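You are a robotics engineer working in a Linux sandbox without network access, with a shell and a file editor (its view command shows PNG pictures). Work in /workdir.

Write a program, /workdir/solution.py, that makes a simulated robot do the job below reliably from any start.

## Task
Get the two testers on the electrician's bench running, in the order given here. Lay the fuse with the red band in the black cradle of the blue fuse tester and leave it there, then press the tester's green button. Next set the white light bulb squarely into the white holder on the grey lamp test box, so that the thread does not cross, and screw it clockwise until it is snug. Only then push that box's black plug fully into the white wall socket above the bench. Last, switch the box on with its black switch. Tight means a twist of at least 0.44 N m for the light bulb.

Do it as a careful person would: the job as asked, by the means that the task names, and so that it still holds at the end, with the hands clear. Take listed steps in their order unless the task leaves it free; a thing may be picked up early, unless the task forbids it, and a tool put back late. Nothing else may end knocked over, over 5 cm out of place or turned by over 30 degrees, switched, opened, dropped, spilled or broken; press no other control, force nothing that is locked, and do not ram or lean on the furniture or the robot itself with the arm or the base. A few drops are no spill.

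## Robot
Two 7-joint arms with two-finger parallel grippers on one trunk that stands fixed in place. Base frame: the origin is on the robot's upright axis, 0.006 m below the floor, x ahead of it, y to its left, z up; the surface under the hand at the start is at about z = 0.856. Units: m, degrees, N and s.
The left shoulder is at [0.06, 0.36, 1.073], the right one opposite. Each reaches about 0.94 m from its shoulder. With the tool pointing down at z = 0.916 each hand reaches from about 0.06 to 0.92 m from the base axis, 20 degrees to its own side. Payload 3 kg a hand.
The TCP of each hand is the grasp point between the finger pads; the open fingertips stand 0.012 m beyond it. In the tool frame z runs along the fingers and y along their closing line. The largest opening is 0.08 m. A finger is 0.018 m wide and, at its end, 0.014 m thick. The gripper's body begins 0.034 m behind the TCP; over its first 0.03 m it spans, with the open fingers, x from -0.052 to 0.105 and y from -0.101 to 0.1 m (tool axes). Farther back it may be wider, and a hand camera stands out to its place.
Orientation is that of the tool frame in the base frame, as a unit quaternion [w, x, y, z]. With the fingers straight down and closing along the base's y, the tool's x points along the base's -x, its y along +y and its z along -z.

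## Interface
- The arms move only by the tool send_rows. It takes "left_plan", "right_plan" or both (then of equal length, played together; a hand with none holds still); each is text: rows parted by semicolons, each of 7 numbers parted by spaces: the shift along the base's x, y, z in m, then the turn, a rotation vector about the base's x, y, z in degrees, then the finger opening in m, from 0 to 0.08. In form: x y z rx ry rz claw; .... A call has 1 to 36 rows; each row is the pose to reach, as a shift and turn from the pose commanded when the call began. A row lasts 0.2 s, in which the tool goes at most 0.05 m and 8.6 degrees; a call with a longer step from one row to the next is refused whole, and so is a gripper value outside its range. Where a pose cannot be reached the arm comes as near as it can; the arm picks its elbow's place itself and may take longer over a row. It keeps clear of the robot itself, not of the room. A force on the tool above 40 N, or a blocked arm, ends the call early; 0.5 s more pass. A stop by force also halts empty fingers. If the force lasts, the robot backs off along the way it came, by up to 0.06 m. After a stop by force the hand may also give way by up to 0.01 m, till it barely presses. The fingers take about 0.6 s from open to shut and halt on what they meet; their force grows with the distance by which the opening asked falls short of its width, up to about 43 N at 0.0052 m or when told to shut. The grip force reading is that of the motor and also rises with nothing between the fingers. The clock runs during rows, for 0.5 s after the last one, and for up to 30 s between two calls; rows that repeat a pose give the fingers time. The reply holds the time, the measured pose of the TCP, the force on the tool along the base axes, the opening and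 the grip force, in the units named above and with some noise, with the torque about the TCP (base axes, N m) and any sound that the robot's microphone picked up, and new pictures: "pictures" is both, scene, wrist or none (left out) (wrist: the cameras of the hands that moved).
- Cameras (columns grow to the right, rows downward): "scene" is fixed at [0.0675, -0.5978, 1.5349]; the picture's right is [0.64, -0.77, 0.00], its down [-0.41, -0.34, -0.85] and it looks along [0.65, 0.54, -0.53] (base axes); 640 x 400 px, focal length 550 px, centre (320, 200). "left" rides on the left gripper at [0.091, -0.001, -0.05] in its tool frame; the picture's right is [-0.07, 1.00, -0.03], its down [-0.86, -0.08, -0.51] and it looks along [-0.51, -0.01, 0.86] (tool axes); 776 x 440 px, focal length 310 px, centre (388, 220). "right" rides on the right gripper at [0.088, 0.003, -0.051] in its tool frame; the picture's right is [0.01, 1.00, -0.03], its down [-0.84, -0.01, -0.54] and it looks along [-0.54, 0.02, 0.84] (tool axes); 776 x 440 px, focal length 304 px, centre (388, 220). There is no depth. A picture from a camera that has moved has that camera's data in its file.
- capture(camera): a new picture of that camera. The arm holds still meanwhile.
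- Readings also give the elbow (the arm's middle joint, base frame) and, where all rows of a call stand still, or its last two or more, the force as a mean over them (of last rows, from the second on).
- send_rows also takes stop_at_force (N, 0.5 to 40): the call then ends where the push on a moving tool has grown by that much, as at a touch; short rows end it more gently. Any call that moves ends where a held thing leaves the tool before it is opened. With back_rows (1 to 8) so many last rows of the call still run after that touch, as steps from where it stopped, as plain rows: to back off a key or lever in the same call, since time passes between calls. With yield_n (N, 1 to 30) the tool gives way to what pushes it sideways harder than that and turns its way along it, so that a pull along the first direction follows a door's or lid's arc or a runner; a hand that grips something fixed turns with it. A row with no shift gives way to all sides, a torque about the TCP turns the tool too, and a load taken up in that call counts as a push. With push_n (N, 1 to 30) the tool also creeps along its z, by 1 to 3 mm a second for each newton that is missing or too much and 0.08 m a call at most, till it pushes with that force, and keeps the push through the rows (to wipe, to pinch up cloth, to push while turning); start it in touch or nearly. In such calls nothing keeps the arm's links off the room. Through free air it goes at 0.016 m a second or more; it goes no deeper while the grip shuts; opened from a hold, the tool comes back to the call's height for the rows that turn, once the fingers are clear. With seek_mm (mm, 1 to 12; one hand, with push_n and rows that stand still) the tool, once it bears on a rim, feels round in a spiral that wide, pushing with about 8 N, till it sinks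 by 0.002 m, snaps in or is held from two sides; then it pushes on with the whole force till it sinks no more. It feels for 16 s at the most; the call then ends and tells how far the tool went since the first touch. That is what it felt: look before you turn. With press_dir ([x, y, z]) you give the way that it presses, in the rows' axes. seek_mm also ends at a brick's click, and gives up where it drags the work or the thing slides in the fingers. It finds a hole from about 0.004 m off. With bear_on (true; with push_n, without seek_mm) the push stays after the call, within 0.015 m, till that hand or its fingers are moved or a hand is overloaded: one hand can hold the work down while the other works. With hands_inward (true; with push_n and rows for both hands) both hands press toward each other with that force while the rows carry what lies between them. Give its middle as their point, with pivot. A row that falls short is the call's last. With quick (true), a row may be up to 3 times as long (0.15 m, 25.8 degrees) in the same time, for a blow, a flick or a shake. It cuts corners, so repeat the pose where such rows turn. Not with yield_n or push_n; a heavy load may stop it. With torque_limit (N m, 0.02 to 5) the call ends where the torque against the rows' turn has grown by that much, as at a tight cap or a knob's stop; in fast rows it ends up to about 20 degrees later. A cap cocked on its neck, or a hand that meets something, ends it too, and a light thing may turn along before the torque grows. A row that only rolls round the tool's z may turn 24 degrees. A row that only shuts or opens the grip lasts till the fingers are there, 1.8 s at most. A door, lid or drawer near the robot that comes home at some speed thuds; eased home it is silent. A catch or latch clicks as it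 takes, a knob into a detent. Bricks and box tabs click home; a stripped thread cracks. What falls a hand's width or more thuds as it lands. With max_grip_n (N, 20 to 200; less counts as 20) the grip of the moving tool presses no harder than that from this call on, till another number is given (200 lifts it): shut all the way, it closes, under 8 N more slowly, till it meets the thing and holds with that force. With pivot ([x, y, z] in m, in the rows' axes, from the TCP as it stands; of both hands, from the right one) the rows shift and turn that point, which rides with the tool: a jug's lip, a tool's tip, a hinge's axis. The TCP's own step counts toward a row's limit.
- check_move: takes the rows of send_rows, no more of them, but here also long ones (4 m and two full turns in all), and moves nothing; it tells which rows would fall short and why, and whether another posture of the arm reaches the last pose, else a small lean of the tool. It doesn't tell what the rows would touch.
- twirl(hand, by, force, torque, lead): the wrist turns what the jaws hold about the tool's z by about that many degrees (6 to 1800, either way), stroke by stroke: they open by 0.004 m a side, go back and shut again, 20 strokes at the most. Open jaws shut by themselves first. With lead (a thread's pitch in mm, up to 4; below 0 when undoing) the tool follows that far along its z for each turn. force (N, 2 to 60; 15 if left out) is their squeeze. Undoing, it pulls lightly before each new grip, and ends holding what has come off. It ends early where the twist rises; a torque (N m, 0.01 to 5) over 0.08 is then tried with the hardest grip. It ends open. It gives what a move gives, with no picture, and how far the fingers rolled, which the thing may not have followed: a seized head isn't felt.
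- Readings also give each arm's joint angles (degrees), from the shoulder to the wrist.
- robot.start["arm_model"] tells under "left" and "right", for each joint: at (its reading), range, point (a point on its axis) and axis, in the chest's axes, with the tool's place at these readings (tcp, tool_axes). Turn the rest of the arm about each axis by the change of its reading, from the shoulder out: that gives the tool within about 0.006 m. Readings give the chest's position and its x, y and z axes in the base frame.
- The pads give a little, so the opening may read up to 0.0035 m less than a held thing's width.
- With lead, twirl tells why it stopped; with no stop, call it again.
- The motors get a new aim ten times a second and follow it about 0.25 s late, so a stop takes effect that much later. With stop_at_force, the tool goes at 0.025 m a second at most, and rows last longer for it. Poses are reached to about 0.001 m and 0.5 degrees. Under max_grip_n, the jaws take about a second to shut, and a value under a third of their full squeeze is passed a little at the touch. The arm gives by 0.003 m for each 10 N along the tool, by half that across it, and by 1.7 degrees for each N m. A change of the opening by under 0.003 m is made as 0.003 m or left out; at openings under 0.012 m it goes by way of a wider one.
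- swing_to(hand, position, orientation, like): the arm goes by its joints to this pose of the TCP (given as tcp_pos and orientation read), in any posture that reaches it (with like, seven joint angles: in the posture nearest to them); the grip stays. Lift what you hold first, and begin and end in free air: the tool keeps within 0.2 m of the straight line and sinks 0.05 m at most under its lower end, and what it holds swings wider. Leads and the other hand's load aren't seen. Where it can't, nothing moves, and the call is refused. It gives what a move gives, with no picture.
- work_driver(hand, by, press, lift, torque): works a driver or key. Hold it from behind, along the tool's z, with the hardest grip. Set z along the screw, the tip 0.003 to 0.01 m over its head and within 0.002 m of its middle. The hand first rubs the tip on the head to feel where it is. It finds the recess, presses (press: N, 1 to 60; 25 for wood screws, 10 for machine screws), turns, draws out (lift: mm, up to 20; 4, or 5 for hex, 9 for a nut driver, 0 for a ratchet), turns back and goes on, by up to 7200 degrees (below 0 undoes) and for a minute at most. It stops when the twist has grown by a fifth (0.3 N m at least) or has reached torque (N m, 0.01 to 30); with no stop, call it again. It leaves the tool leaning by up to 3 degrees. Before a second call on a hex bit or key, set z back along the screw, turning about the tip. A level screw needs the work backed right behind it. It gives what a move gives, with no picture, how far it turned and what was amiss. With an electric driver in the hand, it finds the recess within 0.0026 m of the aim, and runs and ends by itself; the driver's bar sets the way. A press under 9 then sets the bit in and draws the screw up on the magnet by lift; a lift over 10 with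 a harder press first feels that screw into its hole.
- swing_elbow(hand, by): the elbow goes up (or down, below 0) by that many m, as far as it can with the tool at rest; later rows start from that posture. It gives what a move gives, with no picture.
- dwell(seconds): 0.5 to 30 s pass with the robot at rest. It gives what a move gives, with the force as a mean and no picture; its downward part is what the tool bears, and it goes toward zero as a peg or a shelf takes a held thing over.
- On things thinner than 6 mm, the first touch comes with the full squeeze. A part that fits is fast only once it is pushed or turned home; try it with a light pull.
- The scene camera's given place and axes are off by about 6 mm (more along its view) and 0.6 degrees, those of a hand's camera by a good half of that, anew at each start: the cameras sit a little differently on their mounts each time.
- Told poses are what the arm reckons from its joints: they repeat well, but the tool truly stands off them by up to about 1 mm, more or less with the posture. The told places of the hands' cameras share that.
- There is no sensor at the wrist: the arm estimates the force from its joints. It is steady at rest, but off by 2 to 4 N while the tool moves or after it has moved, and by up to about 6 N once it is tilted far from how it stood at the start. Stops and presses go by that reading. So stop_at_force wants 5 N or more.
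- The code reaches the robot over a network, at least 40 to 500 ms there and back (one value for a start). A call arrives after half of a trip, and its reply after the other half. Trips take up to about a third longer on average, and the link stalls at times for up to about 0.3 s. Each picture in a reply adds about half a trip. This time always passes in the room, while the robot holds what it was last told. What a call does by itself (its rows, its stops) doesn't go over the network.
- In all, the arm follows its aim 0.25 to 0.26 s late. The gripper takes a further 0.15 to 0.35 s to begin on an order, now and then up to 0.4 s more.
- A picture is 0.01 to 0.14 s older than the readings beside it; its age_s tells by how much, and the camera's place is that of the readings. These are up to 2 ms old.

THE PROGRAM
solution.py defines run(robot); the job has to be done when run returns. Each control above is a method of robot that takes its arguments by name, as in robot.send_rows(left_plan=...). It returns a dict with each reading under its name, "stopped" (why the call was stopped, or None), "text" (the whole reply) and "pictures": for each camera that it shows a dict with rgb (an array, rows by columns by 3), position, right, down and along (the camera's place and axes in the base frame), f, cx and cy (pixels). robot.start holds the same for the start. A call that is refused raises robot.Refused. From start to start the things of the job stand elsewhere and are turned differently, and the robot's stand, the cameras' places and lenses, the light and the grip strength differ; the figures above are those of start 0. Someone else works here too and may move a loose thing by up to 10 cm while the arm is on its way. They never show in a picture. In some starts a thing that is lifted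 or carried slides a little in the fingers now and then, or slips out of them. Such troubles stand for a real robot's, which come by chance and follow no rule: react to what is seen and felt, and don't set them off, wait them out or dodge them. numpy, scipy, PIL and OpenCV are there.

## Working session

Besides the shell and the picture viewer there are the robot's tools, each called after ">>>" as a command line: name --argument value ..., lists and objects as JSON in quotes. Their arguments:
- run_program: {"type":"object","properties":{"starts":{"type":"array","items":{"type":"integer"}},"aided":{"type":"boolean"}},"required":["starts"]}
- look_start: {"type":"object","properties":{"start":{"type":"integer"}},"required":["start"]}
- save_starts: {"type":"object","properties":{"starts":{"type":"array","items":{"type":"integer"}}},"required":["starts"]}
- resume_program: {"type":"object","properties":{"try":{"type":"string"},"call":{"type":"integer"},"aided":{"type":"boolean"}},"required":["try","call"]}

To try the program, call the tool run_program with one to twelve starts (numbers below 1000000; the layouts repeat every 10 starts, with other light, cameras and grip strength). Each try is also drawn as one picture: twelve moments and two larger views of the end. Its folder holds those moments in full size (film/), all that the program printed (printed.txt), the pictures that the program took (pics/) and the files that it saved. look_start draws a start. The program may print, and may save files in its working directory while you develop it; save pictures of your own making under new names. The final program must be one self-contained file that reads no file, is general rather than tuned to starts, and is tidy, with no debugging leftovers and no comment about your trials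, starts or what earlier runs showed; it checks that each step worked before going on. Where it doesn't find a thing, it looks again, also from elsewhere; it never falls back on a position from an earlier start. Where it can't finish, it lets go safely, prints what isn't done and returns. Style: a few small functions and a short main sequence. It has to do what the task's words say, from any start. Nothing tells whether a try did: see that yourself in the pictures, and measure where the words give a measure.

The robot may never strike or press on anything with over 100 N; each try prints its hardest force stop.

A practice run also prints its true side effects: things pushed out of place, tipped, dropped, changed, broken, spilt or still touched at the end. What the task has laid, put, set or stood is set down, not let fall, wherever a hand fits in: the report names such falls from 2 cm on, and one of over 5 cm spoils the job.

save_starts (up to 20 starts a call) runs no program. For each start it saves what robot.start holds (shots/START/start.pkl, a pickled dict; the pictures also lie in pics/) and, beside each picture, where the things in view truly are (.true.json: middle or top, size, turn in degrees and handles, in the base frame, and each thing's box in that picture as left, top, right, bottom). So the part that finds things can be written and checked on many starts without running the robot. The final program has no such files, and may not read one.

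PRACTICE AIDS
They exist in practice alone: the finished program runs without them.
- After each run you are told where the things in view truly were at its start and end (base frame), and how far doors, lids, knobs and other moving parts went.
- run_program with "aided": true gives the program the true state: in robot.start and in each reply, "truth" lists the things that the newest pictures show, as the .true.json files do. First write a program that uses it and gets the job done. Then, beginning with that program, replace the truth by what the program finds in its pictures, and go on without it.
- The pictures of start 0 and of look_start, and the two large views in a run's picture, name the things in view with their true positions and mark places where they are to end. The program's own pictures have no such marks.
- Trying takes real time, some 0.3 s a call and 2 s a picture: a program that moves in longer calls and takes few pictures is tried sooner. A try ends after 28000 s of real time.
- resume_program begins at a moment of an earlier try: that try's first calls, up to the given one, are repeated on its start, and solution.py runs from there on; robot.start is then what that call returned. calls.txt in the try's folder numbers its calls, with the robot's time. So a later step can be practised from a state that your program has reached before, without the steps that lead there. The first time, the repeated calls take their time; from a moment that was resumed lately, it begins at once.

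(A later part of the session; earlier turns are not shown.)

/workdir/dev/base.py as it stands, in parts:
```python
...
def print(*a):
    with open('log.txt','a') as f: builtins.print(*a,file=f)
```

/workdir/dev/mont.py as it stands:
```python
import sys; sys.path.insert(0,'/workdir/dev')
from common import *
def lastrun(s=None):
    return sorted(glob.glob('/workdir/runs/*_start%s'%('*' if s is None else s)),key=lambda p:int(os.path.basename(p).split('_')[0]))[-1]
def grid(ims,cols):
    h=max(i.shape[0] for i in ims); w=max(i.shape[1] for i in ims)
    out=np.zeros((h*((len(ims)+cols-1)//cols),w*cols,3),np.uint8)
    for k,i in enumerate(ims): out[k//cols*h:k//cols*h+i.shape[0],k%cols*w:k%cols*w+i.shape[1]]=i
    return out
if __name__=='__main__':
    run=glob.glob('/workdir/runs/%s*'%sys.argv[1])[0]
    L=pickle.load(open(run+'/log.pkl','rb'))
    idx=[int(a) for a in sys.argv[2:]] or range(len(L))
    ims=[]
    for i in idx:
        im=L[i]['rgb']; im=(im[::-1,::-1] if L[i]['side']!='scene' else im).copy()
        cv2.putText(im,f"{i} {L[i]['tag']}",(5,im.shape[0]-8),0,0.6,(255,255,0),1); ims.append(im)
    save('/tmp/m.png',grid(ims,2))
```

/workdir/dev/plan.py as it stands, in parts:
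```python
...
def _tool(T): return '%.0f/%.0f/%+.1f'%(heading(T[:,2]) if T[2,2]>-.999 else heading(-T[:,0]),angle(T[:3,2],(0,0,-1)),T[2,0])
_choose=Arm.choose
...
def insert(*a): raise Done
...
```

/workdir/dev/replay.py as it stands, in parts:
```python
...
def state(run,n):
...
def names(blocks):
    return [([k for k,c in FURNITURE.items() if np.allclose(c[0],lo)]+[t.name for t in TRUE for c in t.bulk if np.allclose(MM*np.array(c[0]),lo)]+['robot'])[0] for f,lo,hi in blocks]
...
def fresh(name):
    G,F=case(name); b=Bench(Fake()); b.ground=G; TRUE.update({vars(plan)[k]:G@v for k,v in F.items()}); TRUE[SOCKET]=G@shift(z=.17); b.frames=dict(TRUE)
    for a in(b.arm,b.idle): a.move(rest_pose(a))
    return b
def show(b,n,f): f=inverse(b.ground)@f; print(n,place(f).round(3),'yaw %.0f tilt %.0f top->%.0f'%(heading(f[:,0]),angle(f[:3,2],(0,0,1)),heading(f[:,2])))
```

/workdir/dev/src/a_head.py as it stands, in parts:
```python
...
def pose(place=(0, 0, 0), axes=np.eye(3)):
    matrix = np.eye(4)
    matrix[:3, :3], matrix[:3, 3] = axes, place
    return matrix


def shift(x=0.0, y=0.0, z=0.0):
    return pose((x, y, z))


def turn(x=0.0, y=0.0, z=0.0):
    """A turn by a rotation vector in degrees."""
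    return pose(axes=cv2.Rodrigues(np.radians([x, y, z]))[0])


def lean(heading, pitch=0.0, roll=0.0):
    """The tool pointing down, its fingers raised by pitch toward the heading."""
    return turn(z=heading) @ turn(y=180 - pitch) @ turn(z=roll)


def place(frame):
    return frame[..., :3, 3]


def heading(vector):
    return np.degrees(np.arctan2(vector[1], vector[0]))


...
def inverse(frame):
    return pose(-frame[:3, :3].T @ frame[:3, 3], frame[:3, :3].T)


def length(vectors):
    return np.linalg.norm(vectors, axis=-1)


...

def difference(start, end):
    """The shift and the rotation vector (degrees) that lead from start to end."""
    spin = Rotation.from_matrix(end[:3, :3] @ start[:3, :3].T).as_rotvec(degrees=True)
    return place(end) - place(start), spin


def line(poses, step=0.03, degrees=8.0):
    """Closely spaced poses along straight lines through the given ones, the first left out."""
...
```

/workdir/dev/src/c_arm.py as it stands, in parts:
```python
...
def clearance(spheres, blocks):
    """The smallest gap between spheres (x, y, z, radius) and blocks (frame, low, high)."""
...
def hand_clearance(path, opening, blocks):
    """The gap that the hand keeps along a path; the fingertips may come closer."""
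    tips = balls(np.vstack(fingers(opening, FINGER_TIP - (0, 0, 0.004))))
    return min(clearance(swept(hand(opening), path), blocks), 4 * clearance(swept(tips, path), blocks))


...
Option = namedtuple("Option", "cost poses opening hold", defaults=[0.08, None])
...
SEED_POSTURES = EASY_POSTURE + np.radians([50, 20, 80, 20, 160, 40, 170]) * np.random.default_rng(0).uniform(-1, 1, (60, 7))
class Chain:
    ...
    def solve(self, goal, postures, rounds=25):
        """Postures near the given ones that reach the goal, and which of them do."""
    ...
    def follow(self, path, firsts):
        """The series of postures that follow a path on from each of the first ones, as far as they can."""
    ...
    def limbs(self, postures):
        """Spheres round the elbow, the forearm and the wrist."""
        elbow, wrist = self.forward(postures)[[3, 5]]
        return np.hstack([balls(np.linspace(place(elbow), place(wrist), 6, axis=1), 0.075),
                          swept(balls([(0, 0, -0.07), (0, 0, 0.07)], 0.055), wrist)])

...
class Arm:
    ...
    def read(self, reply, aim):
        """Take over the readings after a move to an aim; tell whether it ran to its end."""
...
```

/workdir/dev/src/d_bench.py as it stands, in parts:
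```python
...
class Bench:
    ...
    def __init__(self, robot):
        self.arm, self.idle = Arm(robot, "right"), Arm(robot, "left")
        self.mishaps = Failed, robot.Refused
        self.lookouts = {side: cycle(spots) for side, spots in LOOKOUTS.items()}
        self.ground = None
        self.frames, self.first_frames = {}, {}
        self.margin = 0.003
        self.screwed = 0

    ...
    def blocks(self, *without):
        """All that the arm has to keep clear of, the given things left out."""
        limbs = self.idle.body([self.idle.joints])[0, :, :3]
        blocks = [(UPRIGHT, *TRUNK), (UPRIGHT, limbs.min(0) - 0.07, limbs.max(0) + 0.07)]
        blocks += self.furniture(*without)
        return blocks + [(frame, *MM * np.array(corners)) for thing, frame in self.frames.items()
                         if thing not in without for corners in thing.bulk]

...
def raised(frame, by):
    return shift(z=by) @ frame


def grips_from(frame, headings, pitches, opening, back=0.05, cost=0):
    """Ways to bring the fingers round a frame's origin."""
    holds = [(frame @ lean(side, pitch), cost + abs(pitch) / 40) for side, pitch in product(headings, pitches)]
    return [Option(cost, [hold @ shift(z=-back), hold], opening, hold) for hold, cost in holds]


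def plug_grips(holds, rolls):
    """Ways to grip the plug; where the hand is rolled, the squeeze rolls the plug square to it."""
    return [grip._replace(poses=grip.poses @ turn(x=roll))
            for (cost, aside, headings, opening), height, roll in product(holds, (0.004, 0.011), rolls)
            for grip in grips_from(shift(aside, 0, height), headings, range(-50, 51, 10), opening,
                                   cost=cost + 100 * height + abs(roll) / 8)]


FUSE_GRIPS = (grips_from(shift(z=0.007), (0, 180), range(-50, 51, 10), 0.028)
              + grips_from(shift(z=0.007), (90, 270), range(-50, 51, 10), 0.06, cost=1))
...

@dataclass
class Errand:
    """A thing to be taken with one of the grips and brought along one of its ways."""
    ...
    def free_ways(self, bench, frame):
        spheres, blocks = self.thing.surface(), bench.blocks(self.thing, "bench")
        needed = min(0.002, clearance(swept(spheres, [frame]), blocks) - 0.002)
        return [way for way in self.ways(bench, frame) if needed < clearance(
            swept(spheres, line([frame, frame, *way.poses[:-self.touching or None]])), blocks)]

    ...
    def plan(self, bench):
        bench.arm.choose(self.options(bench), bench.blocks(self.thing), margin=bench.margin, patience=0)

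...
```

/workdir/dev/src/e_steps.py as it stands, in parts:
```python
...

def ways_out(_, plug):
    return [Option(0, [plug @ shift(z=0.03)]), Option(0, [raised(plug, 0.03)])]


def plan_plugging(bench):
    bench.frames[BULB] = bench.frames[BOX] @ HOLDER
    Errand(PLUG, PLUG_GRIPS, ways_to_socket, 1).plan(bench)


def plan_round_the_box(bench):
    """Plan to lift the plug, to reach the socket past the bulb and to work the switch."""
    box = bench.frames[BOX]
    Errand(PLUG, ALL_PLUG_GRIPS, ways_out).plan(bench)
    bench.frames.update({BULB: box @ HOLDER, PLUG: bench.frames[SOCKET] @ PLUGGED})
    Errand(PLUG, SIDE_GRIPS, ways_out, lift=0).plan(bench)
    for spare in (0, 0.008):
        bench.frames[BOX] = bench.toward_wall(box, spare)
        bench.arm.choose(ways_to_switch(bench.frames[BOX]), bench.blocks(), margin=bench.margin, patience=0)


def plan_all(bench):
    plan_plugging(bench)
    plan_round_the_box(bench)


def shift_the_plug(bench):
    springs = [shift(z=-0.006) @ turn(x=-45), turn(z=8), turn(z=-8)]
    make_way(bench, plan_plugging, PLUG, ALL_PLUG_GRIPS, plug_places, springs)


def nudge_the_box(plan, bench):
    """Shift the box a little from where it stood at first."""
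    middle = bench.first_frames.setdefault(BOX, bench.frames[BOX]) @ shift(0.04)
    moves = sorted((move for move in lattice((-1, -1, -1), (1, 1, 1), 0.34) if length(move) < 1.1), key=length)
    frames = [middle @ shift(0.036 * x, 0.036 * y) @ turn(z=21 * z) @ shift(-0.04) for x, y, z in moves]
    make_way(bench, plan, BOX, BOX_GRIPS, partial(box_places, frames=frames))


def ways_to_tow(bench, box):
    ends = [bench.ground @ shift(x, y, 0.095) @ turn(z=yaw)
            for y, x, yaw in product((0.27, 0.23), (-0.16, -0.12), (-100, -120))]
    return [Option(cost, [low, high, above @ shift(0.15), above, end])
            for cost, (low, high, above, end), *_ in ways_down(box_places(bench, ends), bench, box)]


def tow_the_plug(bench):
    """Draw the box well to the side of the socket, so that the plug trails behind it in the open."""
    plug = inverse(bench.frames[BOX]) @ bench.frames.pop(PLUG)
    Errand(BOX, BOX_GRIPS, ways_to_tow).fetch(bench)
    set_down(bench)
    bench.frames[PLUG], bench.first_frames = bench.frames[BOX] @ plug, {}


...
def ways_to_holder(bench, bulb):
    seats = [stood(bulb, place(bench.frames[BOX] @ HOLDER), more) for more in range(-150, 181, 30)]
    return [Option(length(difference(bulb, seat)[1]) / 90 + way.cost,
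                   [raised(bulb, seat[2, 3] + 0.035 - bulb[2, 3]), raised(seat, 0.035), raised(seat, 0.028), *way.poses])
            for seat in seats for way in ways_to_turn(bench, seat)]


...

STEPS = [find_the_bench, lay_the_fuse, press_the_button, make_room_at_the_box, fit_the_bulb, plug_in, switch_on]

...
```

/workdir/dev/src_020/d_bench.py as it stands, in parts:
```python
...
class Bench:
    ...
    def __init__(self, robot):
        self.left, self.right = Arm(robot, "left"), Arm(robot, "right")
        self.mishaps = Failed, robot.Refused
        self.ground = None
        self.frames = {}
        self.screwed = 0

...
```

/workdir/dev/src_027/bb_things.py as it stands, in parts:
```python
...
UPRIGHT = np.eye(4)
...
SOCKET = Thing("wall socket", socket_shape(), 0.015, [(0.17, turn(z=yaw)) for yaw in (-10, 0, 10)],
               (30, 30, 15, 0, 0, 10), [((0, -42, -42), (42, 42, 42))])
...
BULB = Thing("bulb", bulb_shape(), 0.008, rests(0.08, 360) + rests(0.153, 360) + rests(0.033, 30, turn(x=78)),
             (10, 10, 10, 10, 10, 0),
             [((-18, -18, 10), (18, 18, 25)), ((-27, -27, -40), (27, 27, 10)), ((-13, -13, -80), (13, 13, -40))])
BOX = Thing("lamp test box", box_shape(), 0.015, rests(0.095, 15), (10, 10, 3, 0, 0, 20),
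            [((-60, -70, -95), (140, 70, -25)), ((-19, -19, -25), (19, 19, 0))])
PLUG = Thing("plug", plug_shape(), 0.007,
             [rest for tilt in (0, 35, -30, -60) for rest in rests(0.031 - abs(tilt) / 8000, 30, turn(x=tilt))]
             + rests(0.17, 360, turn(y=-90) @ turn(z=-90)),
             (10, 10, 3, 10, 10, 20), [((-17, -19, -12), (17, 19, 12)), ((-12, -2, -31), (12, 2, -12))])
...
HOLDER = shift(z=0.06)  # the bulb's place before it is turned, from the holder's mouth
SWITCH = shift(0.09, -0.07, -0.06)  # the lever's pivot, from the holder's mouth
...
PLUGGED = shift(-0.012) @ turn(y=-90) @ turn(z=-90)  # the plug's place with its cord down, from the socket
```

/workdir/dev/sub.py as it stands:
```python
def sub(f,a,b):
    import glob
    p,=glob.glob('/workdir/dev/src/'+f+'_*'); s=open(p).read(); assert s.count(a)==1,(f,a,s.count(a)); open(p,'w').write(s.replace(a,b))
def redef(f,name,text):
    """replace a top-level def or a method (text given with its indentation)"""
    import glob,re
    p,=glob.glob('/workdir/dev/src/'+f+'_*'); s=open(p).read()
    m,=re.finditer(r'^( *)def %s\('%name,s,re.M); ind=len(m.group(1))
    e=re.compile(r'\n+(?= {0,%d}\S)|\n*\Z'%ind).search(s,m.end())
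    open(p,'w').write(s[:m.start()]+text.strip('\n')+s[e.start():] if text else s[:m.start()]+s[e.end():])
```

```bash
cd /workdir && ls runs | grep -E "start(.*8)$" ; for r in $(ls runs | grep -E "^02.*start(.*8)$"); do A='## make_room\|## fit_the_bulb' W=130 dev/lg $r "^#.*(fit (plug|box)|FAILED|chose)|^##" | head -40; done
```

```text
015_start8
022_start8
023_start8
026_start8
027_start8
=== 022_start8
=== 023_start8
## make_room_at_the_box call 116 cpu 26
#20 [130] fit plug sup 0.78 ev 163 err [0.6 1.5 -0.9] yaw 113 tilt 1.1 (true 113 1)
# chose of 195 cost 7.0 -50/43/-0.6 -> 39/43/-0.6 gap 9 open 0.068
# chose of 15 cost 0.9 -50/43/-0.7 -> 39/43/-0.6 gap 16 open 0.068
## set_down call 149 cpu 87
#23 [163] fit plug sup 0.27 ev -11 err [89.8 -5.9 146.8] yaw 111 tilt 99.4 (true -143 55)
#24 [169] fit plug sup 0.57 ev 51 err [-0.5 1.9 -1.1] yaw -142 tilt 55.0 (true -143 55)
#25 [177] fit plug sup 0.36 ev 7 err [-1.2 0.3 -1.1] yaw -142 tilt 56.2 (true -143 55)
#26 [186] fit plug sup 0.55 ev 48 err [85.7 723.7 -18.] yaw -77 tilt 34.9 (true -143 55)
#27 [196] fit plug sup 0.41 ev 20 err [110.5 841.8 -2.4] yaw 132 tilt 3.9 (true -143 55)
#! FAILED the plug is nowhere to be seen
#28 [205] fit plug sup 0.50 ev 37 err [75.9 536.3 -13.8] yaw -65 tilt 39.7 (true -143 55)
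#29 [226] fit plug sup 0.41 ev 21 err [75.5 619.9 -9.1] yaw 111 tilt 27.7 (true -143 55)
#30 [236] fit plug sup 0.57 ev 52 err [-0.2 1.7 -1.2] yaw -142 tilt 54.8 (true -143 55)
#31 [244] fit plug sup 0.40 ev 22 err [-1.4 0.6 -0.4] yaw -140 tilt 56.3 (true -143 55)
#32 [255] fit plug sup 0.52 ev 42 err [84.1 722.6 -16.9] yaw -74 tilt 37.3 (true -143 55)
#33 [264] fit plug sup 0.45 ev 30 err [109.4 840.9 -2.4] yaw 132 tilt 3.7 (true -143 55)
#! FAILED the plug is nowhere to be seen
#! FAILED the right hand finds no clear way
#! FAILED the right hand finds no clear way
#36 [290] fit plug sup 0.50 ev 30 err [92.5 242.7 21.1] yaw 87 tilt 40.2 (true -143 55)
#37 [312] fit plug sup 0.29 ev -11 err [102.7 259.7 -2.6] yaw 112 tilt 20.1 (true -143 55)
#38 [321] fit plug sup 0.58 ev 54 err [-0.7 2. -1.1] yaw -141 tilt 55.3 (true -143 55)
#39 [329] fit plug sup 0.41 ev 25 err [-1. 0.6 -0.2] yaw -141 tilt 55.1 (true -143 55)
#40 [338] fit plug sup 0.52 ev 43 err [85.3 725.3 -18.3] yaw -78 tilt 35.0 (true -143 55)
#41 [348] fit plug sup 0.44 ev 27 err [104.6 837. 1.4] yaw 131 tilt 11.5 (true -143 55)
#! FAILED the plug is nowhere to be seen
#42 [356] fit plug sup 0.47 ev 28 err [-23.4 528. -8.8] yaw -58 tilt 38.7 (true -143 55)
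#43 [371] fit plug sup 0.39 ev 14 err [-20.5 631.1 -9.4] yaw 147 tilt 45.0 (true -143 55)
#44 [381] fit plug sup 0.57 ev 52 err [-0.3 1.7 -1.1] yaw -142 tilt 54.9 (true -143 55)
#45 [389] fit plug sup 0.41 ev 26 err [-0.7 0.7 -0.5] yaw -141 tilt 55.0 (true -143 55)
#46 [399] fit plug sup 0.51 ev 39 err [84.5 723.7 -17.2] yaw -75 tilt 36.2 (true -143 55)
#47 [410] fit plug sup 0.41 ev 22 err [109.8 841.3 -2.6] yaw 132 tilt 5.2 (true -143 55)
#! FAILED the plug is nowhere to be seen
## fit_the_bulb call 410 cpu 161
# chose of 216 cost 3.6 -7/25/0.4 -> -62/50/-0.8 gap 12 open 0.080
# chose of 36 cost 2.4 38/50/-0.8 -> -62/50/-0.8 gap 12 open 0.068
#! FAILED the right arm was stopped on its way
## fit_the_bulb call 455 cpu 168
=== 026_start8
## make_room_at_the_box call 29 cpu 21
# chose of 1056 cost 0.1 8/0/-0.0 -> -6/0/-0.0 gap 45 open 0.060
# chose of 24 cost 0.1 8/0/0.0 -> -6/3/-0.1 gap 46 open 0.050
## set_down call 50 cpu 51
#9 [72] fit plug sup 0.71 ev 163 err [-0.4 0.6 -0.5] yaw 127 tilt 42.9 (true 126 43)
# chose of 252 cost 6.2 -4/39/0.3 -> -69/31/0.5 gap 4 open 0.058
#! FAILED the right hand finds no clear way
#! FAILED the right hand finds no clear way
## set_down call 83 cpu 66
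#13 [98] fit plug sup 0.75 ev 183 err [-0.8 0.9 -0.3] yaw 125 tilt 40.8 (true 124 41)
# chose of 324 cost 6.2 -7/37/0.3 -> -70/31/0.5 gap 9 open 0.058
#! FAILED the right hand finds no clear way
#! FAILED the right hand finds no clear way
## set_down call 108 cpu 78
## fit_the_bulb call 111 cpu 78
# chose of 2016 cost 1.9 30/40/-0.6 -> -40/40/-0.6 gap 11 open 0.080
# chose of 36 cost 0.9 30/40/-0.6 -> -40/40/-0.6 gap 11 open 0.067
## plug_in call 175 cpu 86
#23 [187] fit plug sup 0.63 ev 133 err [0.1 0.6 -0.8] yaw 129 tilt 45.1 (true 128 45)
#! FAILED the right hand finds no clear way
## plug_in call 187 cpu 104
#24 [195] fit plug sup 0.69 ev 162 err [-0. 0.4 -0.6] yaw 129 tilt 44.9 (true 128 45)
#! FAILED the right hand finds no clear way
## plug_in call 195 cpu 122
#25 [206] fit plug sup 0.66 ev 142 err [0.1 0.6 -0.8] yaw 129 tilt 45.2 (true 128 45)
#! FAILED the right hand finds no clear way
## plug_in call 206 cpu 141
#26 [218] fit plug sup 0.65 ev 138 err [0.3 0.6 -0.7] yaw 129 tilt 45.1 (true 128 45)
#! FAILED the right hand finds no clear way
## plug_in call 218 cpu 160
#27 [227] fit plug sup 0.64 ev 136 err [-0.2 0.9 -0.7] yaw 129 tilt 45.4 (true 128 45)
#! FAILED the right hand finds no clear way
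=== 027_start8
## make_room_at_the_box call 29 cpu 20
# chose of 1056 cost 0.1 8/0/-0.0 -> -6/0/-0.0 gap 46 open 0.060
# chose of 24 cost 0.1 8/0/0.0 -> -7/5/-0.1 gap 46 open 0.050
## set_down call 50 cpu 47
# chose of 1008 cost 0.1 -30/0/-0.0 -> -36/0/-0.0 gap 48 open 0.060
# chose of 24 cost 0.1 -30/0/0.0 -> -38/4/-0.1 gap 37 open 0.050
## set_down call 77 cpu 76
#12 [100] fit plug sup 0.69 ev 158 err [0.7 1. -1.] yaw 125 tilt 43.8 (true 125 44)
#! FAILED the right hand finds no clear way
#13 [110] fit plug sup 0.73 ev 173 err [0.6 1.6 -1.3] yaw 126 tilt 44.2 (true 125 44)
#! FAILED the right hand finds no clear way
#16 [139] fit plug sup 0.67 ev 148 err [-0.2 1.7 -0.8] yaw 126 tilt 43.9 (true 125 44)
# chose of 546 cost 1.1 88/40/-0.6 -> -47/40/-0.6 gap 12 open 0.060
# chose of 13 cost 0.1 90/40/-0.6 -> -48/40/-0.6 gap 12 open 0.050
## set_down call 161 cpu 145
# chose of 256 cost 1.1 -10/40/-0.6 -> -17/40/-0.6 gap 48 open 0.060
# chose of 16 cost 0.1 -9/40/-0.6 -> -14/38/-0.6 gap 40 open 0.050
## set_down call 189 cpu 182
## fit_the_bulb call 202 cpu 186
# chose of 2016 cost 2.1 60/50/-0.8 -> -10/50/-0.8 gap 8 open 0.080
# chose of 36 cost 0.9 60/50/-0.8 -> -10/50/-0.8 gap 7 open 0.068
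## plug_in call 269 cpu 192
#29 [279] fit plug sup 0.46 ev 45 err [-0.9 1.4 0.5] yaw 24 tilt 47.0 (true 24 46)
#30 [288] fit plug sup 0.66 ev 117 err [-0.8 1.7 -0.4] yaw 24 tilt 46.8 (true 24 46)
#! FAILED the right hand finds no clear way
## plug_in call 288 cpu 208
#31 [295] fit plug sup 0.67 ev 118 err [-0.7 1.7 -0.3] yaw 24 tilt 46.8 (true 24 46)
#! FAILED the right hand finds no clear way
## plug_in call 295 cpu 221
#32 [302] fit plug sup 0.66 ev 115 err [-0.8 1.8 -0.2] yaw 24 tilt 46.8 (true 24 46)
#! FAILED the right hand finds no clear way
## plug_in call 302 cpu 235
#33 [309] fit plug sup 0.67 ev 118 err [-0.8 1.8 -0.3] yaw 24 tilt 46.7 (true 24 46)
#! FAILED the right hand finds no clear way
## plug_in call 309 cpu 248
#34 [316] fit plug sup 0.64 ev 107 err [-0.9 1.5 -0.3] yaw 24 tilt 46.4 (true 24 46)
#! FAILED the right hand finds no clear way
```

```bash
cd /workdir && cat dev/fits.py dev/pics.py | head -50; A='## make_room' W=130 dev/lg 026_start8 "^#[0-9]" | head -12; python3 dev/fits.py 023_start8 20 && cp /tmp/m.png /tmp/m1.png; python3 dev/fits.py 026_start8 9
```

```text
import sys; sys.path.insert(0,'/workdir/dev')
from vis import *
d=sorted(glob.glob('/workdir/runs/%s*'%sys.argv[1]))[0]; L=logof(d); F=pickle.load(open(d+'/fits.pkl','rb'))
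TH={t.name:t for t in globals().values() if isinstance(t,Thing)}; ims=[]
for i in map(int,sys.argv[2:]):
    kind,n,fr,V=F[i]
    for k,c in V:
        v=View(L[k],c); v.rgb=L[k]['rgb']; ims.append(overlay(v,TH[n].shape,fr,380,1.6,0.7,f'#{i} p{k} {kind} {n}'))
save('/tmp/m.png',grid(ims,min(4,len(ims))))
"""python3 dev/pics.py RUN pic.. (fN = first picture of fit N) -> /tmp/m.png, upright, small"""
import sys; sys.path.insert(0,'/workdir/dev')
from mont import *
ims=[]
for a in sys.argv[1:]:
    if 'start' in a: d=glob.glob('/workdir/runs/%s*'%a)[0]; L=pickle.load(open(d+'/log.pkl','rb')); F=pickle.load(open(d+'/fits.pkl','rb')); continue
    for k in ([k for k,c in F[int(a[1:])][3]] if a[0]=='f' else [int(a)]):
        im=L[k]['rgb']; im=cv2.resize(im[::-1,::-1] if L[k]['down'][2]>0 or (abs(L[k]['down'][2])<.3 and L[k]['down'][0]>0) else im,(466,264),interpolation=cv2.INTER_AREA)
        cv2.putText(im,f"{a} p{k} {L[k]['tag']}",(5,255),0,0.5,(255,255,0),1); ims.append(im)
save('/tmp/m.png',grid(ims,min(3,len(ims))))
=== 026_start8
#5 [39] fit box sup 0.83 ev 227 err [-0.8 1. -0.4] yaw 8 tilt 0.0 (true 8 0)
#6 [43] confirm box sup 0.82 ev 121 err [-0.4 0.9 -0.] yaw 8 tilt 0.0 (true 8 0)
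#7 [47] held box sup 0.62 ev 58 err [2.8 0.5 1.9] yaw 8 tilt 3.3 (true 7 3)
#8 [64] fit box sup 0.89 ev 386 err [0. 1.4 0.] yaw -2 tilt 0.0 (true -2 0)
#9 [72] fit plug sup 0.71 ev 163 err [-0.4 0.6 -0.5] yaw 127 tilt 42.9 (true 126 43)
#10 [78] confirm plug sup 0.71 ev 55 err [-0.5 0.9 -2.] yaw 127 tilt 42.9 (true 126 43)
#11 [82] held plug sup 0.47 ev 18 err [-2.2 10.5 -0.3] yaw 155 tilt 63.6 (true 124 38)
#12 [83] held plug sup 0.44 ev 15 err [-2.4 10.3 -0.3] yaw 156 tilt 63.7 (true 124 38)
#13 [98] fit plug sup 0.75 ev 183 err [-0.8 0.9 -0.3] yaw 125 tilt 40.8 (true 124 41)
#14 [103] confirm plug sup 0.72 ev 56 err [-0.6 1.3 -1.5] yaw 125 tilt 40.8 (true 124 41)
#15 [107] held plug sup 0.45 ev 15 err [-1.9 10.8 -0.7] yaw 154 tilt 63.2 (true 122 35)
```

```bash
cd /workdir && python3 dev/pics.py 023_start8 f20 026_start8 f9
```

```text
(no output)
```

View /tmp/m.png

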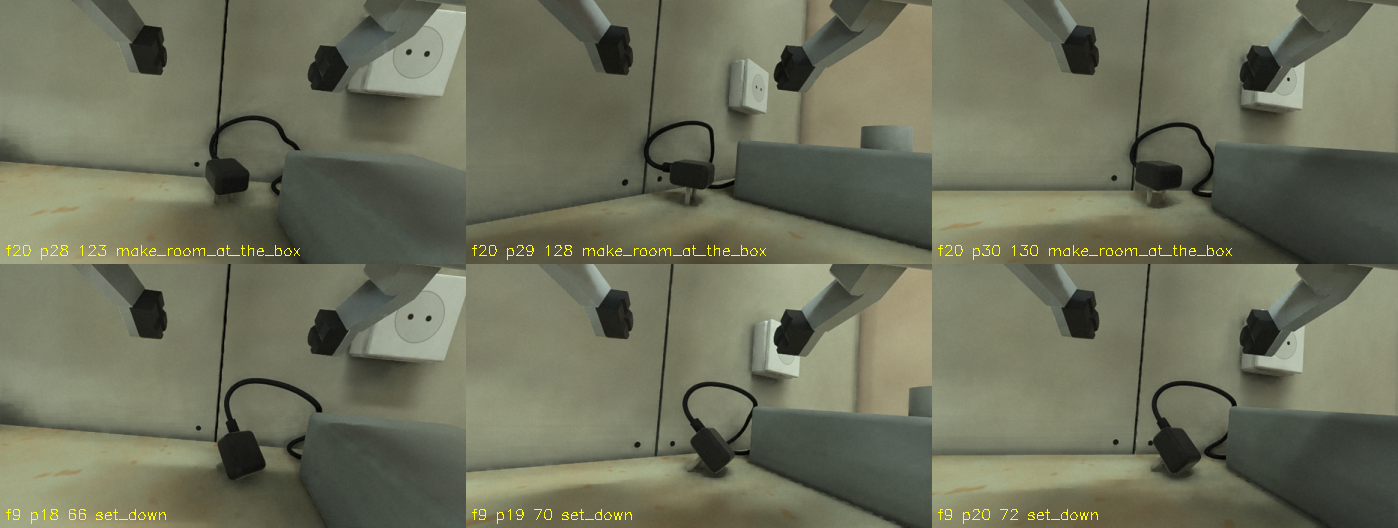

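```bash
cd /workdir && cat > /tmp/s8.py <<'E'
import sys; sys.path.insert(0,'/workdir/dev')
from replay import *
for run,ns in (('023_start8',(20,24)),('026_start8',(5,9)),('027_start8',(12,30))):
    for n in ns:
        b,F=state(run,n); print(run,n); show(b,'  box',b.frames[BOX]); show(b,'  plug',b.frames[PLUG]); R=inverse(b.frames[BOX])@b.frames[PLUG]; print('  rel',place(R).round(3),round(heading(R[:,0])))
b,F=state('023_start8',22)
for i in (21,22): show(b,str(F[i][:2]),F[i][2])
E
python3 /tmp/s8.py; A='## make_room' W=130 dev/lg 023_start8 "." | sed -n '18,45p'
```

```text
023_start8 20
  box [-0.168  0.049  0.094] yaw 8 tilt 0 top->0
  plug [-0.02   0.185  0.031] yaw 113 tilt 1 top->-143
  rel [ 0.166  0.114 -0.063] 105
023_start8 24
  box [-0.168  0.049  0.094] yaw 8 tilt 0 top->0
  plug [-0.103 -0.056  0.023] yaw -142 tilt 55 top->-52
  rel [ 0.05  -0.112 -0.071] -150
026_start8 5
  box [-0.17   0.047  0.095] yaw 8 tilt 0 top->0
  plug [-0.021  0.188  0.029] yaw 112 tilt 1 top->-10
  rel [ 0.167  0.118 -0.066] 104
026_start8 9
  box [-0.17   0.044  0.095] yaw -1 tilt 0 top->0
  plug [-0.038  0.171  0.024] yaw 127 tilt 43 top->-136
  rel [ 0.129  0.13  -0.071] 128
027_start8 12
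  box [-0.171  0.043  0.095] yaw -1 tilt 0 top->0
  plug [-0.039  0.172  0.023] yaw 125 tilt 44 top->-143
  rel [ 0.129  0.132 -0.072] 127
027_start8 30
  box [-0.112  0.174  0.095] yaw -130 tilt 0 top->0
  plug [-0.085  0.049  0.027] yaw 25 tilt 47 top->154
  rel [ 0.078  0.101 -0.068] 155
('confirm', 'plug') [-0.02   0.185  0.031] yaw 113 tilt 1 top->-155
('held', 'plug') [-0.022  0.185  0.043] yaw 113 tilt 1 top->-155
. allows False
. allows False
. allows False
. allows True
. allows False
. allows False
. allows False
. allows False
. allows False
. allows False
. allows False
. allows False
. allows False
. allows False
. allows False
. allows False
. allows False
. allows False
. allows False
. allows False
. allows False
. allows False
. allows True
. allows True
. allows False
. allows False
. allows False
. allows True
```

```bash
cd /workdir && ls shots && cat > /tmp/x1.py <<'E'
import sys; sys.path.insert(0,'/workdir/dev')
from replay import *
def wsw(box,yaw,twist):
    ways = []
    for pitch, roll in product(range(15, 56, 5), (0, 180)):
        pinch = turn(x=25) @ shift(y=-0.025) @ turn(y=twist,z=yaw) @ turn(x=-25) @ lean(90, pitch, roll)
        poses = [pinch @ shift(z=-0.05), *(turn(x=-up) @ pinch for up in range(0, 37, 9))]
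        poses.append(shift(y=-0.04, z=0.01) @ poses[-1])
        ways.append(Option(abs(pitch - 40) / 400, box @ SWITCH @ poses, 0.03))
    return ways
for n in sys.argv[1:]:
    b=fresh(n); b.frames[BULB]=b.frames[BOX]@HOLDER; b.frames[PLUG]=b.frames[SOCKET]@PLUGGED; bl=b.blocks(); N=names(bl); out=[]
    for yaw,tw in product((0,-10,-20,-30),(0,-15)):
        try:
            o,q=plan._choose(b.arm,wsw(b.frames[BOX],yaw,tw),bl,margin=0); P=line([o.poses[0],*o.poses]); g=[hand_clearance(P,o.opening,[k]) for k in bl]
            out.append('%d/%d: %s %.0f %s limb %.0f'%(yaw,tw,plan._tool(o.poses[1]),1000*min(g),N[np.argmin(g)][:9],1000*clearance(b.arm.chain.limbs(q),bl)))
        except Blocked: out.append('%d/%d: -'%(yaw,tw))
    print(n,' | '.join(out))
E
(python3 /tmp/x1.py 8 18 28 & python3 /tmp/x1.py 3 6 0 ; wait)
```

```text
0
1
10
1020
1022
11
12
123457
13
14
15
16
17
18
19
2
21
23
24
26
27
28
3
31
33
34
36
37
38
4
48
5
500025
58
6
7
777774
8
9
999999
8 0/0: - | 0/-15: - | -10/0: - | -10/-15: - | -20/0: - | -20/-15: - | -30/0: - | -30/-15: -
18 0/0: - | 0/-15: - | -10/0: - | -10/-15: - | -20/0: - | -20/-15: - | -30/0: - | -30/-15: -
28 0/0: - | 0/-15: - | -10/0: - | -10/-15: - | -20/0: - | -20/-15: - | -30/0: - | -30/-15: -
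3 0/0: - | 0/-15: - | -10/0: - | -10/-15: - | -20/0: - | -20/-15: - | -30/0: - | -30/-15: -
6 0/0: - | 0/-15: - | -10/0: - | -10/-15: - | -20/0: - | -20/-15: - | -30/0: - | -30/-15: -
0 0/0: 97/50/+0.8 13 bench limb 34 | 0/-15: 78/47/+0.7 15 bench limb 23 | -10/0: 91/55/+0.8 7 bench limb 36 | -10/-15: 74/52/+0.8 5 lamp test limb 21 | -20/0: - | -20/-15: - | -30/0: - | -30/-15: -
```

```bash
cd /workdir && cat > /tmp/x2.py <<'E'
import sys; sys.path.insert(0,'/workdir/dev')
from replay import *
def w(box,yaw,twist,pitch,roll,r,top):
    pinch = turn(x=25) @ shift(y=-r) @ turn(y=twist) @ turn(z=yaw) @ turn(x=-25) @ lean(90, pitch, roll)
    poses = [pinch @ shift(z=-0.03), *(turn(x=-up) @ pinch for up in np.linspace(0,top,5))]
    return Option(0, box @ SWITCH @ poses, 0.026)
for n in sys.argv[1:]:
    b=fresh(n); b.frames[BULB]=b.frames[BOX]@HOLDER; b.frames[PLUG]=b.frames[SOCKET]@PLUGGED; bl=b.blocks(); N=names(bl); R=[]
    show(b,n+' lever',b.frames[BOX]@SWITCH)
    for k in product((20,10,0,-10,-20),(15,0,-15,-30,-45),range(5,60,10),(0,180),(.025,),(36,)):
        o=w(b.frames[BOX],*k); R.append((hand_clearance(o.poses,o.opening,bl),k,o))
    R.sort(key=lambda e:-e[0])
    for g,k,o in R[:9]:
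        gs=[hand_clearance(o.poses,o.opening,[x]) for x in bl]
        S,ok=b.arm.chain.solve(o.poses[0],SEED_POSTURES); P=b.arm.chain.follow(line([o.poses[0],*o.poses]),S[ok]) if ok.any() else []
        c=np.array([[clearance(b.arm.chain.limbs(p),[x]) for x in bl] for p in P])
        print('  ',k[:4],plan._tool(o.poses[1]),'gap %.0f %s'%(g*1000,N[np.argmin(gs)]),'limb %.0f %s'%(1000*c.min(1).max(),N[c[c.min(1).argmax()].argmin()]) if len(P) else 'unreach')
E
(python3 /tmp/x2.py 8 28 > /tmp/o1 & python3 /tmp/x2.py 3 6 > /tmp/o2 ; wait; cat /tmp/o1 /tmp/o2)
```

```text
8 lever [-0.069 -0.011  0.036] yaw 10 tilt 0 top->0
   (-20, 0, 45, 180) 88/44/+0.7 gap -1 wall socket unreach
   (-20, 0, 55, 180) 86/54/+0.8 gap -1 lamp test box unreach
   (-10, -30, 45, 180) 59/55/+0.7 gap -1 bench limb 7 parts bin
   (0, -30, 35, 0) 54/46/-0.6 gap -3 plug limb 14 parts bin
   (0, -30, 35, 180) 54/46/+0.6 gap -3 plug limb 13 bulb
   (-10, 0, 55, 180) 92/55/+0.8 gap -3 back wall unreach
   (-10, -15, 55, 180) 77/58/+0.8 gap -5 wall socket unreach
   (-10, -30, 35, 180) 52/47/+0.6 gap -5 lamp test box limb 13 parts bin
   (0, -30, 45, 180) 62/54/+0.7 gap -6 bench limb 10 bulb
28 lever [-0.069 -0.011  0.036] yaw 10 tilt 0 top->0
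   (-20, 0, 45, 180) 88/44/+0.7 gap -1 wall socket unreach
   (-20, 0, 55, 180) 86/54/+0.8 gap -1 lamp test box unreach
   (-10, -30, 45, 180) 59/55/+0.7 gap -1 bench limb 7 parts bin
   (0, -30, 35, 0) 54/46/-0.6 gap -3 plug limb 14 parts bin
   (0, -30, 35, 180) 54/46/+0.6 gap -3 plug limb 13 bulb
   (-10, 0, 55, 180) 92/55/+0.8 gap -3 back wall unreach
   (-10, -15, 55, 180) 77/58/+0.8 gap -5 wall socket unreach
   (-10, -30, 35, 180) 52/47/+0.6 gap -5 lamp test box limb 13 parts bin
   (0, -30, 45, 180) 62/54/+0.7 gap -6 bench limb 10 bulb
3 lever [-0.068  0.118  0.035] yaw -1 tilt 0 top->0
   (-10, -15, 55, 180) 65/58/+0.8 gap -1 wall socket limb 26 bulb
   (-10, -30, 45, 180) 47/55/+0.7 gap -2 bench limb 11 bulb
   (0, 0, 55, 180) 86/55/+0.8 gap -2 plug limb 45 drawer cabinet
   (0, -30, 35, 0) 42/46/-0.6 gap -2 lamp test box limb 23 parts bin
   (-10, -15, 45, 180) 62/48/+0.7 gap -2 wall socket limb 26 parts bin
   (20, 0, 25, 0) 86/25/-0.4 gap -2 plug limb 5 bulb
   (20, 0, 25, 180) 86/25/+0.4 gap -2 plug limb 4 bulb
   (0, -30, 35, 180) 42/46/+0.6 gap -3 bulb limb 23 parts bin
   (0, 0, 45, 180) 86/45/+0.7 gap -4 wall socket limb 39 bulb
6 lever [-0.067  0.052  0.035] yaw 2 tilt 0 top->0
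   (-10, -30, 45, 180) 51/55/+0.7 gap -4 plug limb -3 parts bin
   (-10, -30, 35, 180) 44/47/+0.6 gap -5 lamp test box limb 13 parts bin
   (10, -30, 35, 0) 48/44/-0.5 gap -6 bench limb 24 parts bin
   (-20, -15, 55, 180) 63/59/+0.9 gap -7 plug limb 17 bulb
   (0, -30, 35, 180) 46/46/+0.6 gap -8 plug limb 18 parts bin
   (0, -30, 35, 0) 46/46/-0.6 gap -8 plug limb 20 parts bin
   (10, -30, 35, 180) 48/44/+0.5 gap -8 bulb limb 23 parts bin
   (-10, -30, 35, 0) 44/47/-0.6 gap -8 bench limb 13 parts bin
   (20, -30, 35, 0) 50/43/-0.4 gap -9 bench limb 32 parts bin
```

```bash
cd /workdir && cat > /tmp/x3.py <<'E'
import sys; sys.path.insert(0,'/workdir/dev')
from replay import *
for n in sys.argv[1:]:
    b=fresh(n); b.frames[BULB]=b.frames[BOX]@HOLDER; bl=b.blocks(PLUG); N=names(bl); F=b.frames[PLUG]
    show(b,n+' plug',F)
    for y,z in ((0,.011),(-.007,.011),(-.013,.011),(-.013,.006),(.012,.011)):
        R=[]
        for k in product((90,270),range(-60,61,5),(0,-7,7,-14,14),(0,-10,10)):
            T=F@shift(0,y,z)@lean(k[0],k[1])@turn(x=k[2])@turn(z=k[3]); P=[T@shift(z=-.05),T]
            R.append((min(hand_clearance(P,.05,bl),.012)-abs(k[2])*2e-4-abs(k[3])*2e-4,k,P))
        R.sort(key=lambda e:-e[0]); c=0
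        for g,k,P in R:
            if g<-.008 or c>=3: break
            S,ok=b.arm.chain.solve(P[1],SEED_POSTURES)
            L=max([clearance(b.arm.chain.limbs([s]),bl) for s in S[ok]],default=-1)
            if L>.002:
                gs=[hand_clearance(P,.05,[x]) for x in bl]; c+=1
                print('  ',y,z,k,plan._tool(P[1]),'gap %.0f %s limb %.0f'%(min(gs)*1000,N[np.argmin(gs)],L*1000))
E
(python3 /tmp/x3.py 8 3 > /tmp/o1 & python3 /tmp/x3.py 1 4 7 > /tmp/o2 ; wait; cat /tmp/o1 /tmp/o2)
```

```text
8 plug [-0.026  0.184  0.032] yaw 115 tilt 0 top->0
   0 0.011 (90, -35, 0, -10) 23/35/+0.6 gap 4 lamp test box limb 21
   0 0.011 (90, -35, -7, -10) 11/36/+0.5 gap 5 lamp test box limb 35
   0 0.011 (90, -40, 0, -10) 23/40/+0.6 gap 2 lamp test box limb 25
   -0.007 0.011 (90, -35, 0, -10) 23/35/+0.6 gap 6 lamp test box limb 19
   -0.007 0.011 (90, -40, 0, -10) 23/40/+0.6 gap 6 lamp test box limb 24
   -0.007 0.011 (90, -40, -7, -10) 12/41/+0.6 gap 5 lamp test box limb 28
   -0.013 0.011 (90, -40, -7, -10) 12/41/+0.6 gap 10 lamp test box limb 27
   -0.013 0.011 (90, -40, 0, 0) 23/40/+0.6 gap 5 lamp test box limb 23
   -0.013 0.011 (90, -35, 0, -10) 23/35/+0.6 gap 7 lamp test box limb 18
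   -0.013 0.006 (90, -40, -7, -10) 12/41/+0.6 gap 9 lamp test box limb 24
   -0.013 0.006 (90, -35, 0, -10) 23/35/+0.6 gap 7 lamp test box limb 19
   -0.013 0.006 (270, 35, 7, 0) 11/36/-0.6 gap 5 lamp test box limb 30
   0.012 0.011 (90, -35, -7, -10) 11/36/+0.5 gap 2 lamp test box limb 35
   0.012 0.011 (90, -40, -14, -10) 2/42/+0.6 gap 3 lamp test box limb 35
   0.012 0.011 (270, 35, 14, 0) -0/37/-0.6 gap 1 lamp test box limb 39
3 plug [-0.032  0.068  0.031] yaw 116 tilt 0 top->0
   0 0.011 (270, 40, -7, 10) 34/41/-0.6 gap 6 lamp test box limb 58
   0 0.011 (270, 45, -7, 10) 33/45/-0.7 gap 4 lamp test box limb 52
   0 0.011 (90, -30, 7, 0) 37/31/+0.5 gap 2 wall socket limb 56
   -0.007 0.011 (90, -35, 7, 0) 35/36/+0.6 gap 2 wall socket limb 54
   -0.007 0.011 (270, 45, -7, 10) 33/45/-0.7 gap 3 lamp test box limb 52
   -0.007 0.011 (90, -45, 14, 0) 42/47/+0.7 gap 2 wall socket limb 63
   -0.013 0.011 (90, -35, 7, 0) 35/36/+0.6 gap 1 lamp test box limb 50
   -0.013 0.011 (270, 45, -7, 10) 33/45/-0.7 gap 2 lamp test box limb 52
   -0.013 0.011 (90, -45, 14, 0) 42/47/+0.7 gap 0 wall socket limb 61
   -0.013 0.006 (90, -35, 7, 0) 35/36/+0.6 gap -3 lamp test box limb 48
   -0.013 0.006 (90, -45, 14, 0) 42/47/+0.7 gap -3 lamp test box limb 59
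   -0.013 0.006 (270, 45, -7, 10) 33/45/-0.7 gap -3 lamp test box limb 47
   0.012 0.011 (270, 40, -7, 10) 34/41/-0.6 gap 9 lamp test box limb 58
   0.012 0.011 (270, 35, -7, 10) 35/36/-0.5 gap 8 wall socket limb 64
   0.012 0.011 (90, -35, 14, -10) 46/37/+0.6 gap 8 lamp test box limb 69
1 plug [-0.028  0.068  0.03 ] yaw -59 tilt 0 top->0
   0 0.011 (270, -60, 0, 0) 29/60/+0.9 gap 18 bench limb 89
   0 0.011 (270, -55, 0, 0) 29/55/+0.8 gap 18 wall socket limb 87
   0 0.011 (270, -50, 0, 0) 29/50/+0.8 gap 16 wall socket limb 71
   -0.007 0.011 (270, -60, 0, 0) 29/60/+0.9 gap 18 bench limb 94
   -0.007 0.011 (270, -55, 0, 0) 29/55/+0.8 gap 21 wall socket limb 91
   -0.007 0.011 (270, -50, 0, 0) 29/50/+0.8 gap 17 wall socket limb 73
   -0.013 0.011 (90, 40, 0, 0) 29/40/-0.6 gap 13 bench limb 80
   -0.013 0.011 (270, -60, 0, 0) 29/60/+0.9 gap 18 bench limb 97
   -0.013 0.011 (270, -55, 0, 0) 29/55/+0.8 gap 24 bench limb 95
   -0.013 0.006 (270, -60, 0, 0) 29/60/+0.9 gap 13 bench limb 97
   -0.013 0.006 (270, -55, 0, 0) 29/55/+0.8 gap 19 bench limb 95
   -0.013 0.006 (270, -50, 0, 0) 29/50/+0.8 gap 19 wall socket limb 79
   0.012 0.011 (270, -60, 0, 0) 29/60/+0.9 gap 17 wall socket limb 84
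   0.012 0.011 (270, -55, 0, 0) 29/55/+0.8 gap 16 wall socket limb 81
   0.012 0.011 (270, -50, 0, 0) 29/50/+0.8 gap 17 wall socket limb 69
4 plug [-0.025  0.062  0.03 ] yaw 14 tilt 0 top->0
7 plug [-0.029  0.07   0.032] yaw -18 tilt 0 top->0
   0 0.011 (270, -60, -14, 10) 61/61/+0.9 gap 3 back wall limb 52
   0 0.011 (270, -60, -14, 0) 61/61/+0.9 gap 1 back wall limb 52
   0 0.011 (270, -55, -14, 10) 60/56/+0.8 gap 3 back wall limb 60
   -0.007 0.011 (270, -60, -14, 10) 61/61/+0.9 gap 5 back wall limb 48
   -0.007 0.011 (270, -60, -14, 0) 61/61/+0.9 gap 3 back wall limb 48
   -0.007 0.011 (270, -55, -14, 10) 60/56/+0.8 gap 5 back wall limb 55
   -0.013 0.011 (270, -60, -14, 10) 61/61/+0.9 gap 7 back wall limb 44
   -0.013 0.011 (270, -60, -14, 0) 61/61/+0.9 gap 5 back wall limb 44
   -0.013 0.011 (270, -55, -14, 10) 60/56/+0.8 gap 7 back wall limb 52
   -0.013 0.006 (270, -60, -14, 10) 61/61/+0.9 gap 7 back wall limb 43
   -0.013 0.006 (270, -60, -14, 0) 61/61/+0.9 gap 5 back wall limb 43
   -0.013 0.006 (270, -55, -14, 10) 60/56/+0.8 gap 7 back wall limb 50
   0.012 0.011 (270, -60, -14, 10) 61/61/+0.9 gap -0 back wall limb 50
   0.012 0.011 (270, -60, -14, 0) 61/61/+0.9 gap -3 back wall limb 50
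   0.012 0.011 (270, -55, -14, 10) 60/56/+0.8 gap -1 back wall limb 60
```

```bash
cd /workdir && cp -r dev/src dev/src_033
cat > /tmp/e1.py <<'E'
import sys; sys.path.insert(0,'/workdir/dev')
from sub import *
redef('a','difference','''
def difference(start, end):
    """The shift and the rotation vector (degrees) that lead from start to end."""
    return place(end - start), np.degrees(cv2.Rodrigues(end[:3, :3] @ start[:3, :3].T)[0][:, 0])
''')
redef('d','plug_grips','''
def with_leeway(grips, offsets=((0, 0, 0),), skews=((0, 0, 0),)):
    """Each grip's variants, the plainest first. Where the hand is askew, the squeeze turns the thing square to it."""
    changes = sorted((100 * length(offset) + length(skew) / 8, offset, skew) for offset, skew in product(offsets, skews))
    return [[Option(cost + extra, pose(offset) @ poses @ turn(*skew), opening, pose(offset) @ hold)
             for extra, offset, skew in changes] for cost, poses, opening, hold in grips]
''')
s=open('/workdir/dev/src/d_bench.py').read()
a=s.index('FUSE_GRIPS = '); b=s.index('@dataclass\nclass Errand')
s=s[:a]+'''PITCHES = range(-50, 51, 10)
FUSE_GRIPS = with_leeway(grips_from(shift(z=0.007), (0, 180), PITCHES, 0.028)
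                         + grips_from(shift(z=0.007), (90, 270), PITCHES, 0.06, cost=1))
BULB_GRIPS = with_leeway(grips_from(UPRIGHT, range(0, 360, 30), range(0, 71, 10), 0.08, 0.07))
BY_THE_SIDES = grips_from(shift(z=0.004), (90, 270), PITCHES, 0.05)
BY_THE_CORNERS = grips_from(shift(z=0.004), (40, 140, 220, 320), PITCHES, 0.068, cost=4)
PLUG_GRIPS = (with_leeway(BY_THE_SIDES, product([0], (0, -0.012, 0.012), (0, 0.007)),
                          [*product((0, -7, 7), [0], (0, -10, 10)), (-14, 0, 0), (14, 0, 0)])
              + with_leeway(BY_THE_CORNERS, [(0, 0, 0), (0, 0, 0.007)]))


'''+s[b:]
open('/workdir/dev/src/d_bench.py','w').write(s)
redef('d','options','''
    def free_grips(self, bench):
        """Those variants of the grips that leave the hand more room than the plainer ones."""
        frame, blocks = bench.frames[self.thing], bench.blocks(self.thing)
        for variants in self.grips:
            widest = -1
            for grip in variants:
                gap = hand_clearance(frame @ grip.poses, grip.opening, blocks)
                if gap > max(widest + 0.001, bench.margin):
                    yield grip._replace(poses=frame @ grip.poses)
                widest = max(widest, gap)
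                if not -0.03 < widest < 0.015:
                    break

    def options(self, bench):
        @cache
        def ways_on(*frame):
            return self.free_ways(bench, np.reshape(frame, (4, 4)))

        for cost, poses, opening, hold in self.free_grips(bench):
            lifted = raised(poses[1], self.lift)
            for way in ways_on(*np.round(lifted @ inverse(hold), 6).flat):
                yield Option(cost + way.cost, [*poses, lifted, *way.poses @ hold], opening, hold)
''')
for n in ('ways_out','plan_plugging','plan_round_the_box','plan_all','shift_the_plug','nudge_the_box','ways_to_tow','tow_the_plug','make_room_at_the_box'): redef('e',n,'')
sub('e','press_the_button, make_room_at_the_box, ','press_the_button, ')
sub('d','self.frames, self.first_frames = {}, {}','self.frames = {}')
E
python3 /tmp/e1.py; sed -n '/^def box_places/,/^def ways_to_turn/p' dev/src/e_steps.py
```

```text
def box_places(bench, frames):
    """Those frames in which the box stands freely and within its cord's reach of the socket."""
    spheres, blocks, home = BOX.surface(), bench.blocks(BOX, "bench"), bench.frames[SOCKET] @ PLUGGED
    cord = max(CORD_LENGTH, cord_span(bench.frames[BOX], home) + 0.01)
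    return [box for box in frames if clearance(swept(spheres, [box]), blocks) > 0.01 and cord_span(box, home) < cord]


def plug_places(bench):
    box = bench.frames[BOX]
    cord = max(CORD_LENGTH, *(cord_span(box, end) for end in (bench.frames[PLUG], bench.frames[SOCKET] @ PLUGGED)))
    return [plug for plug in open_places(bench, PLUG, 0.14, 90) if cord_span(box, plug) < cord]


def ways_to_turn(_, bulb):
```

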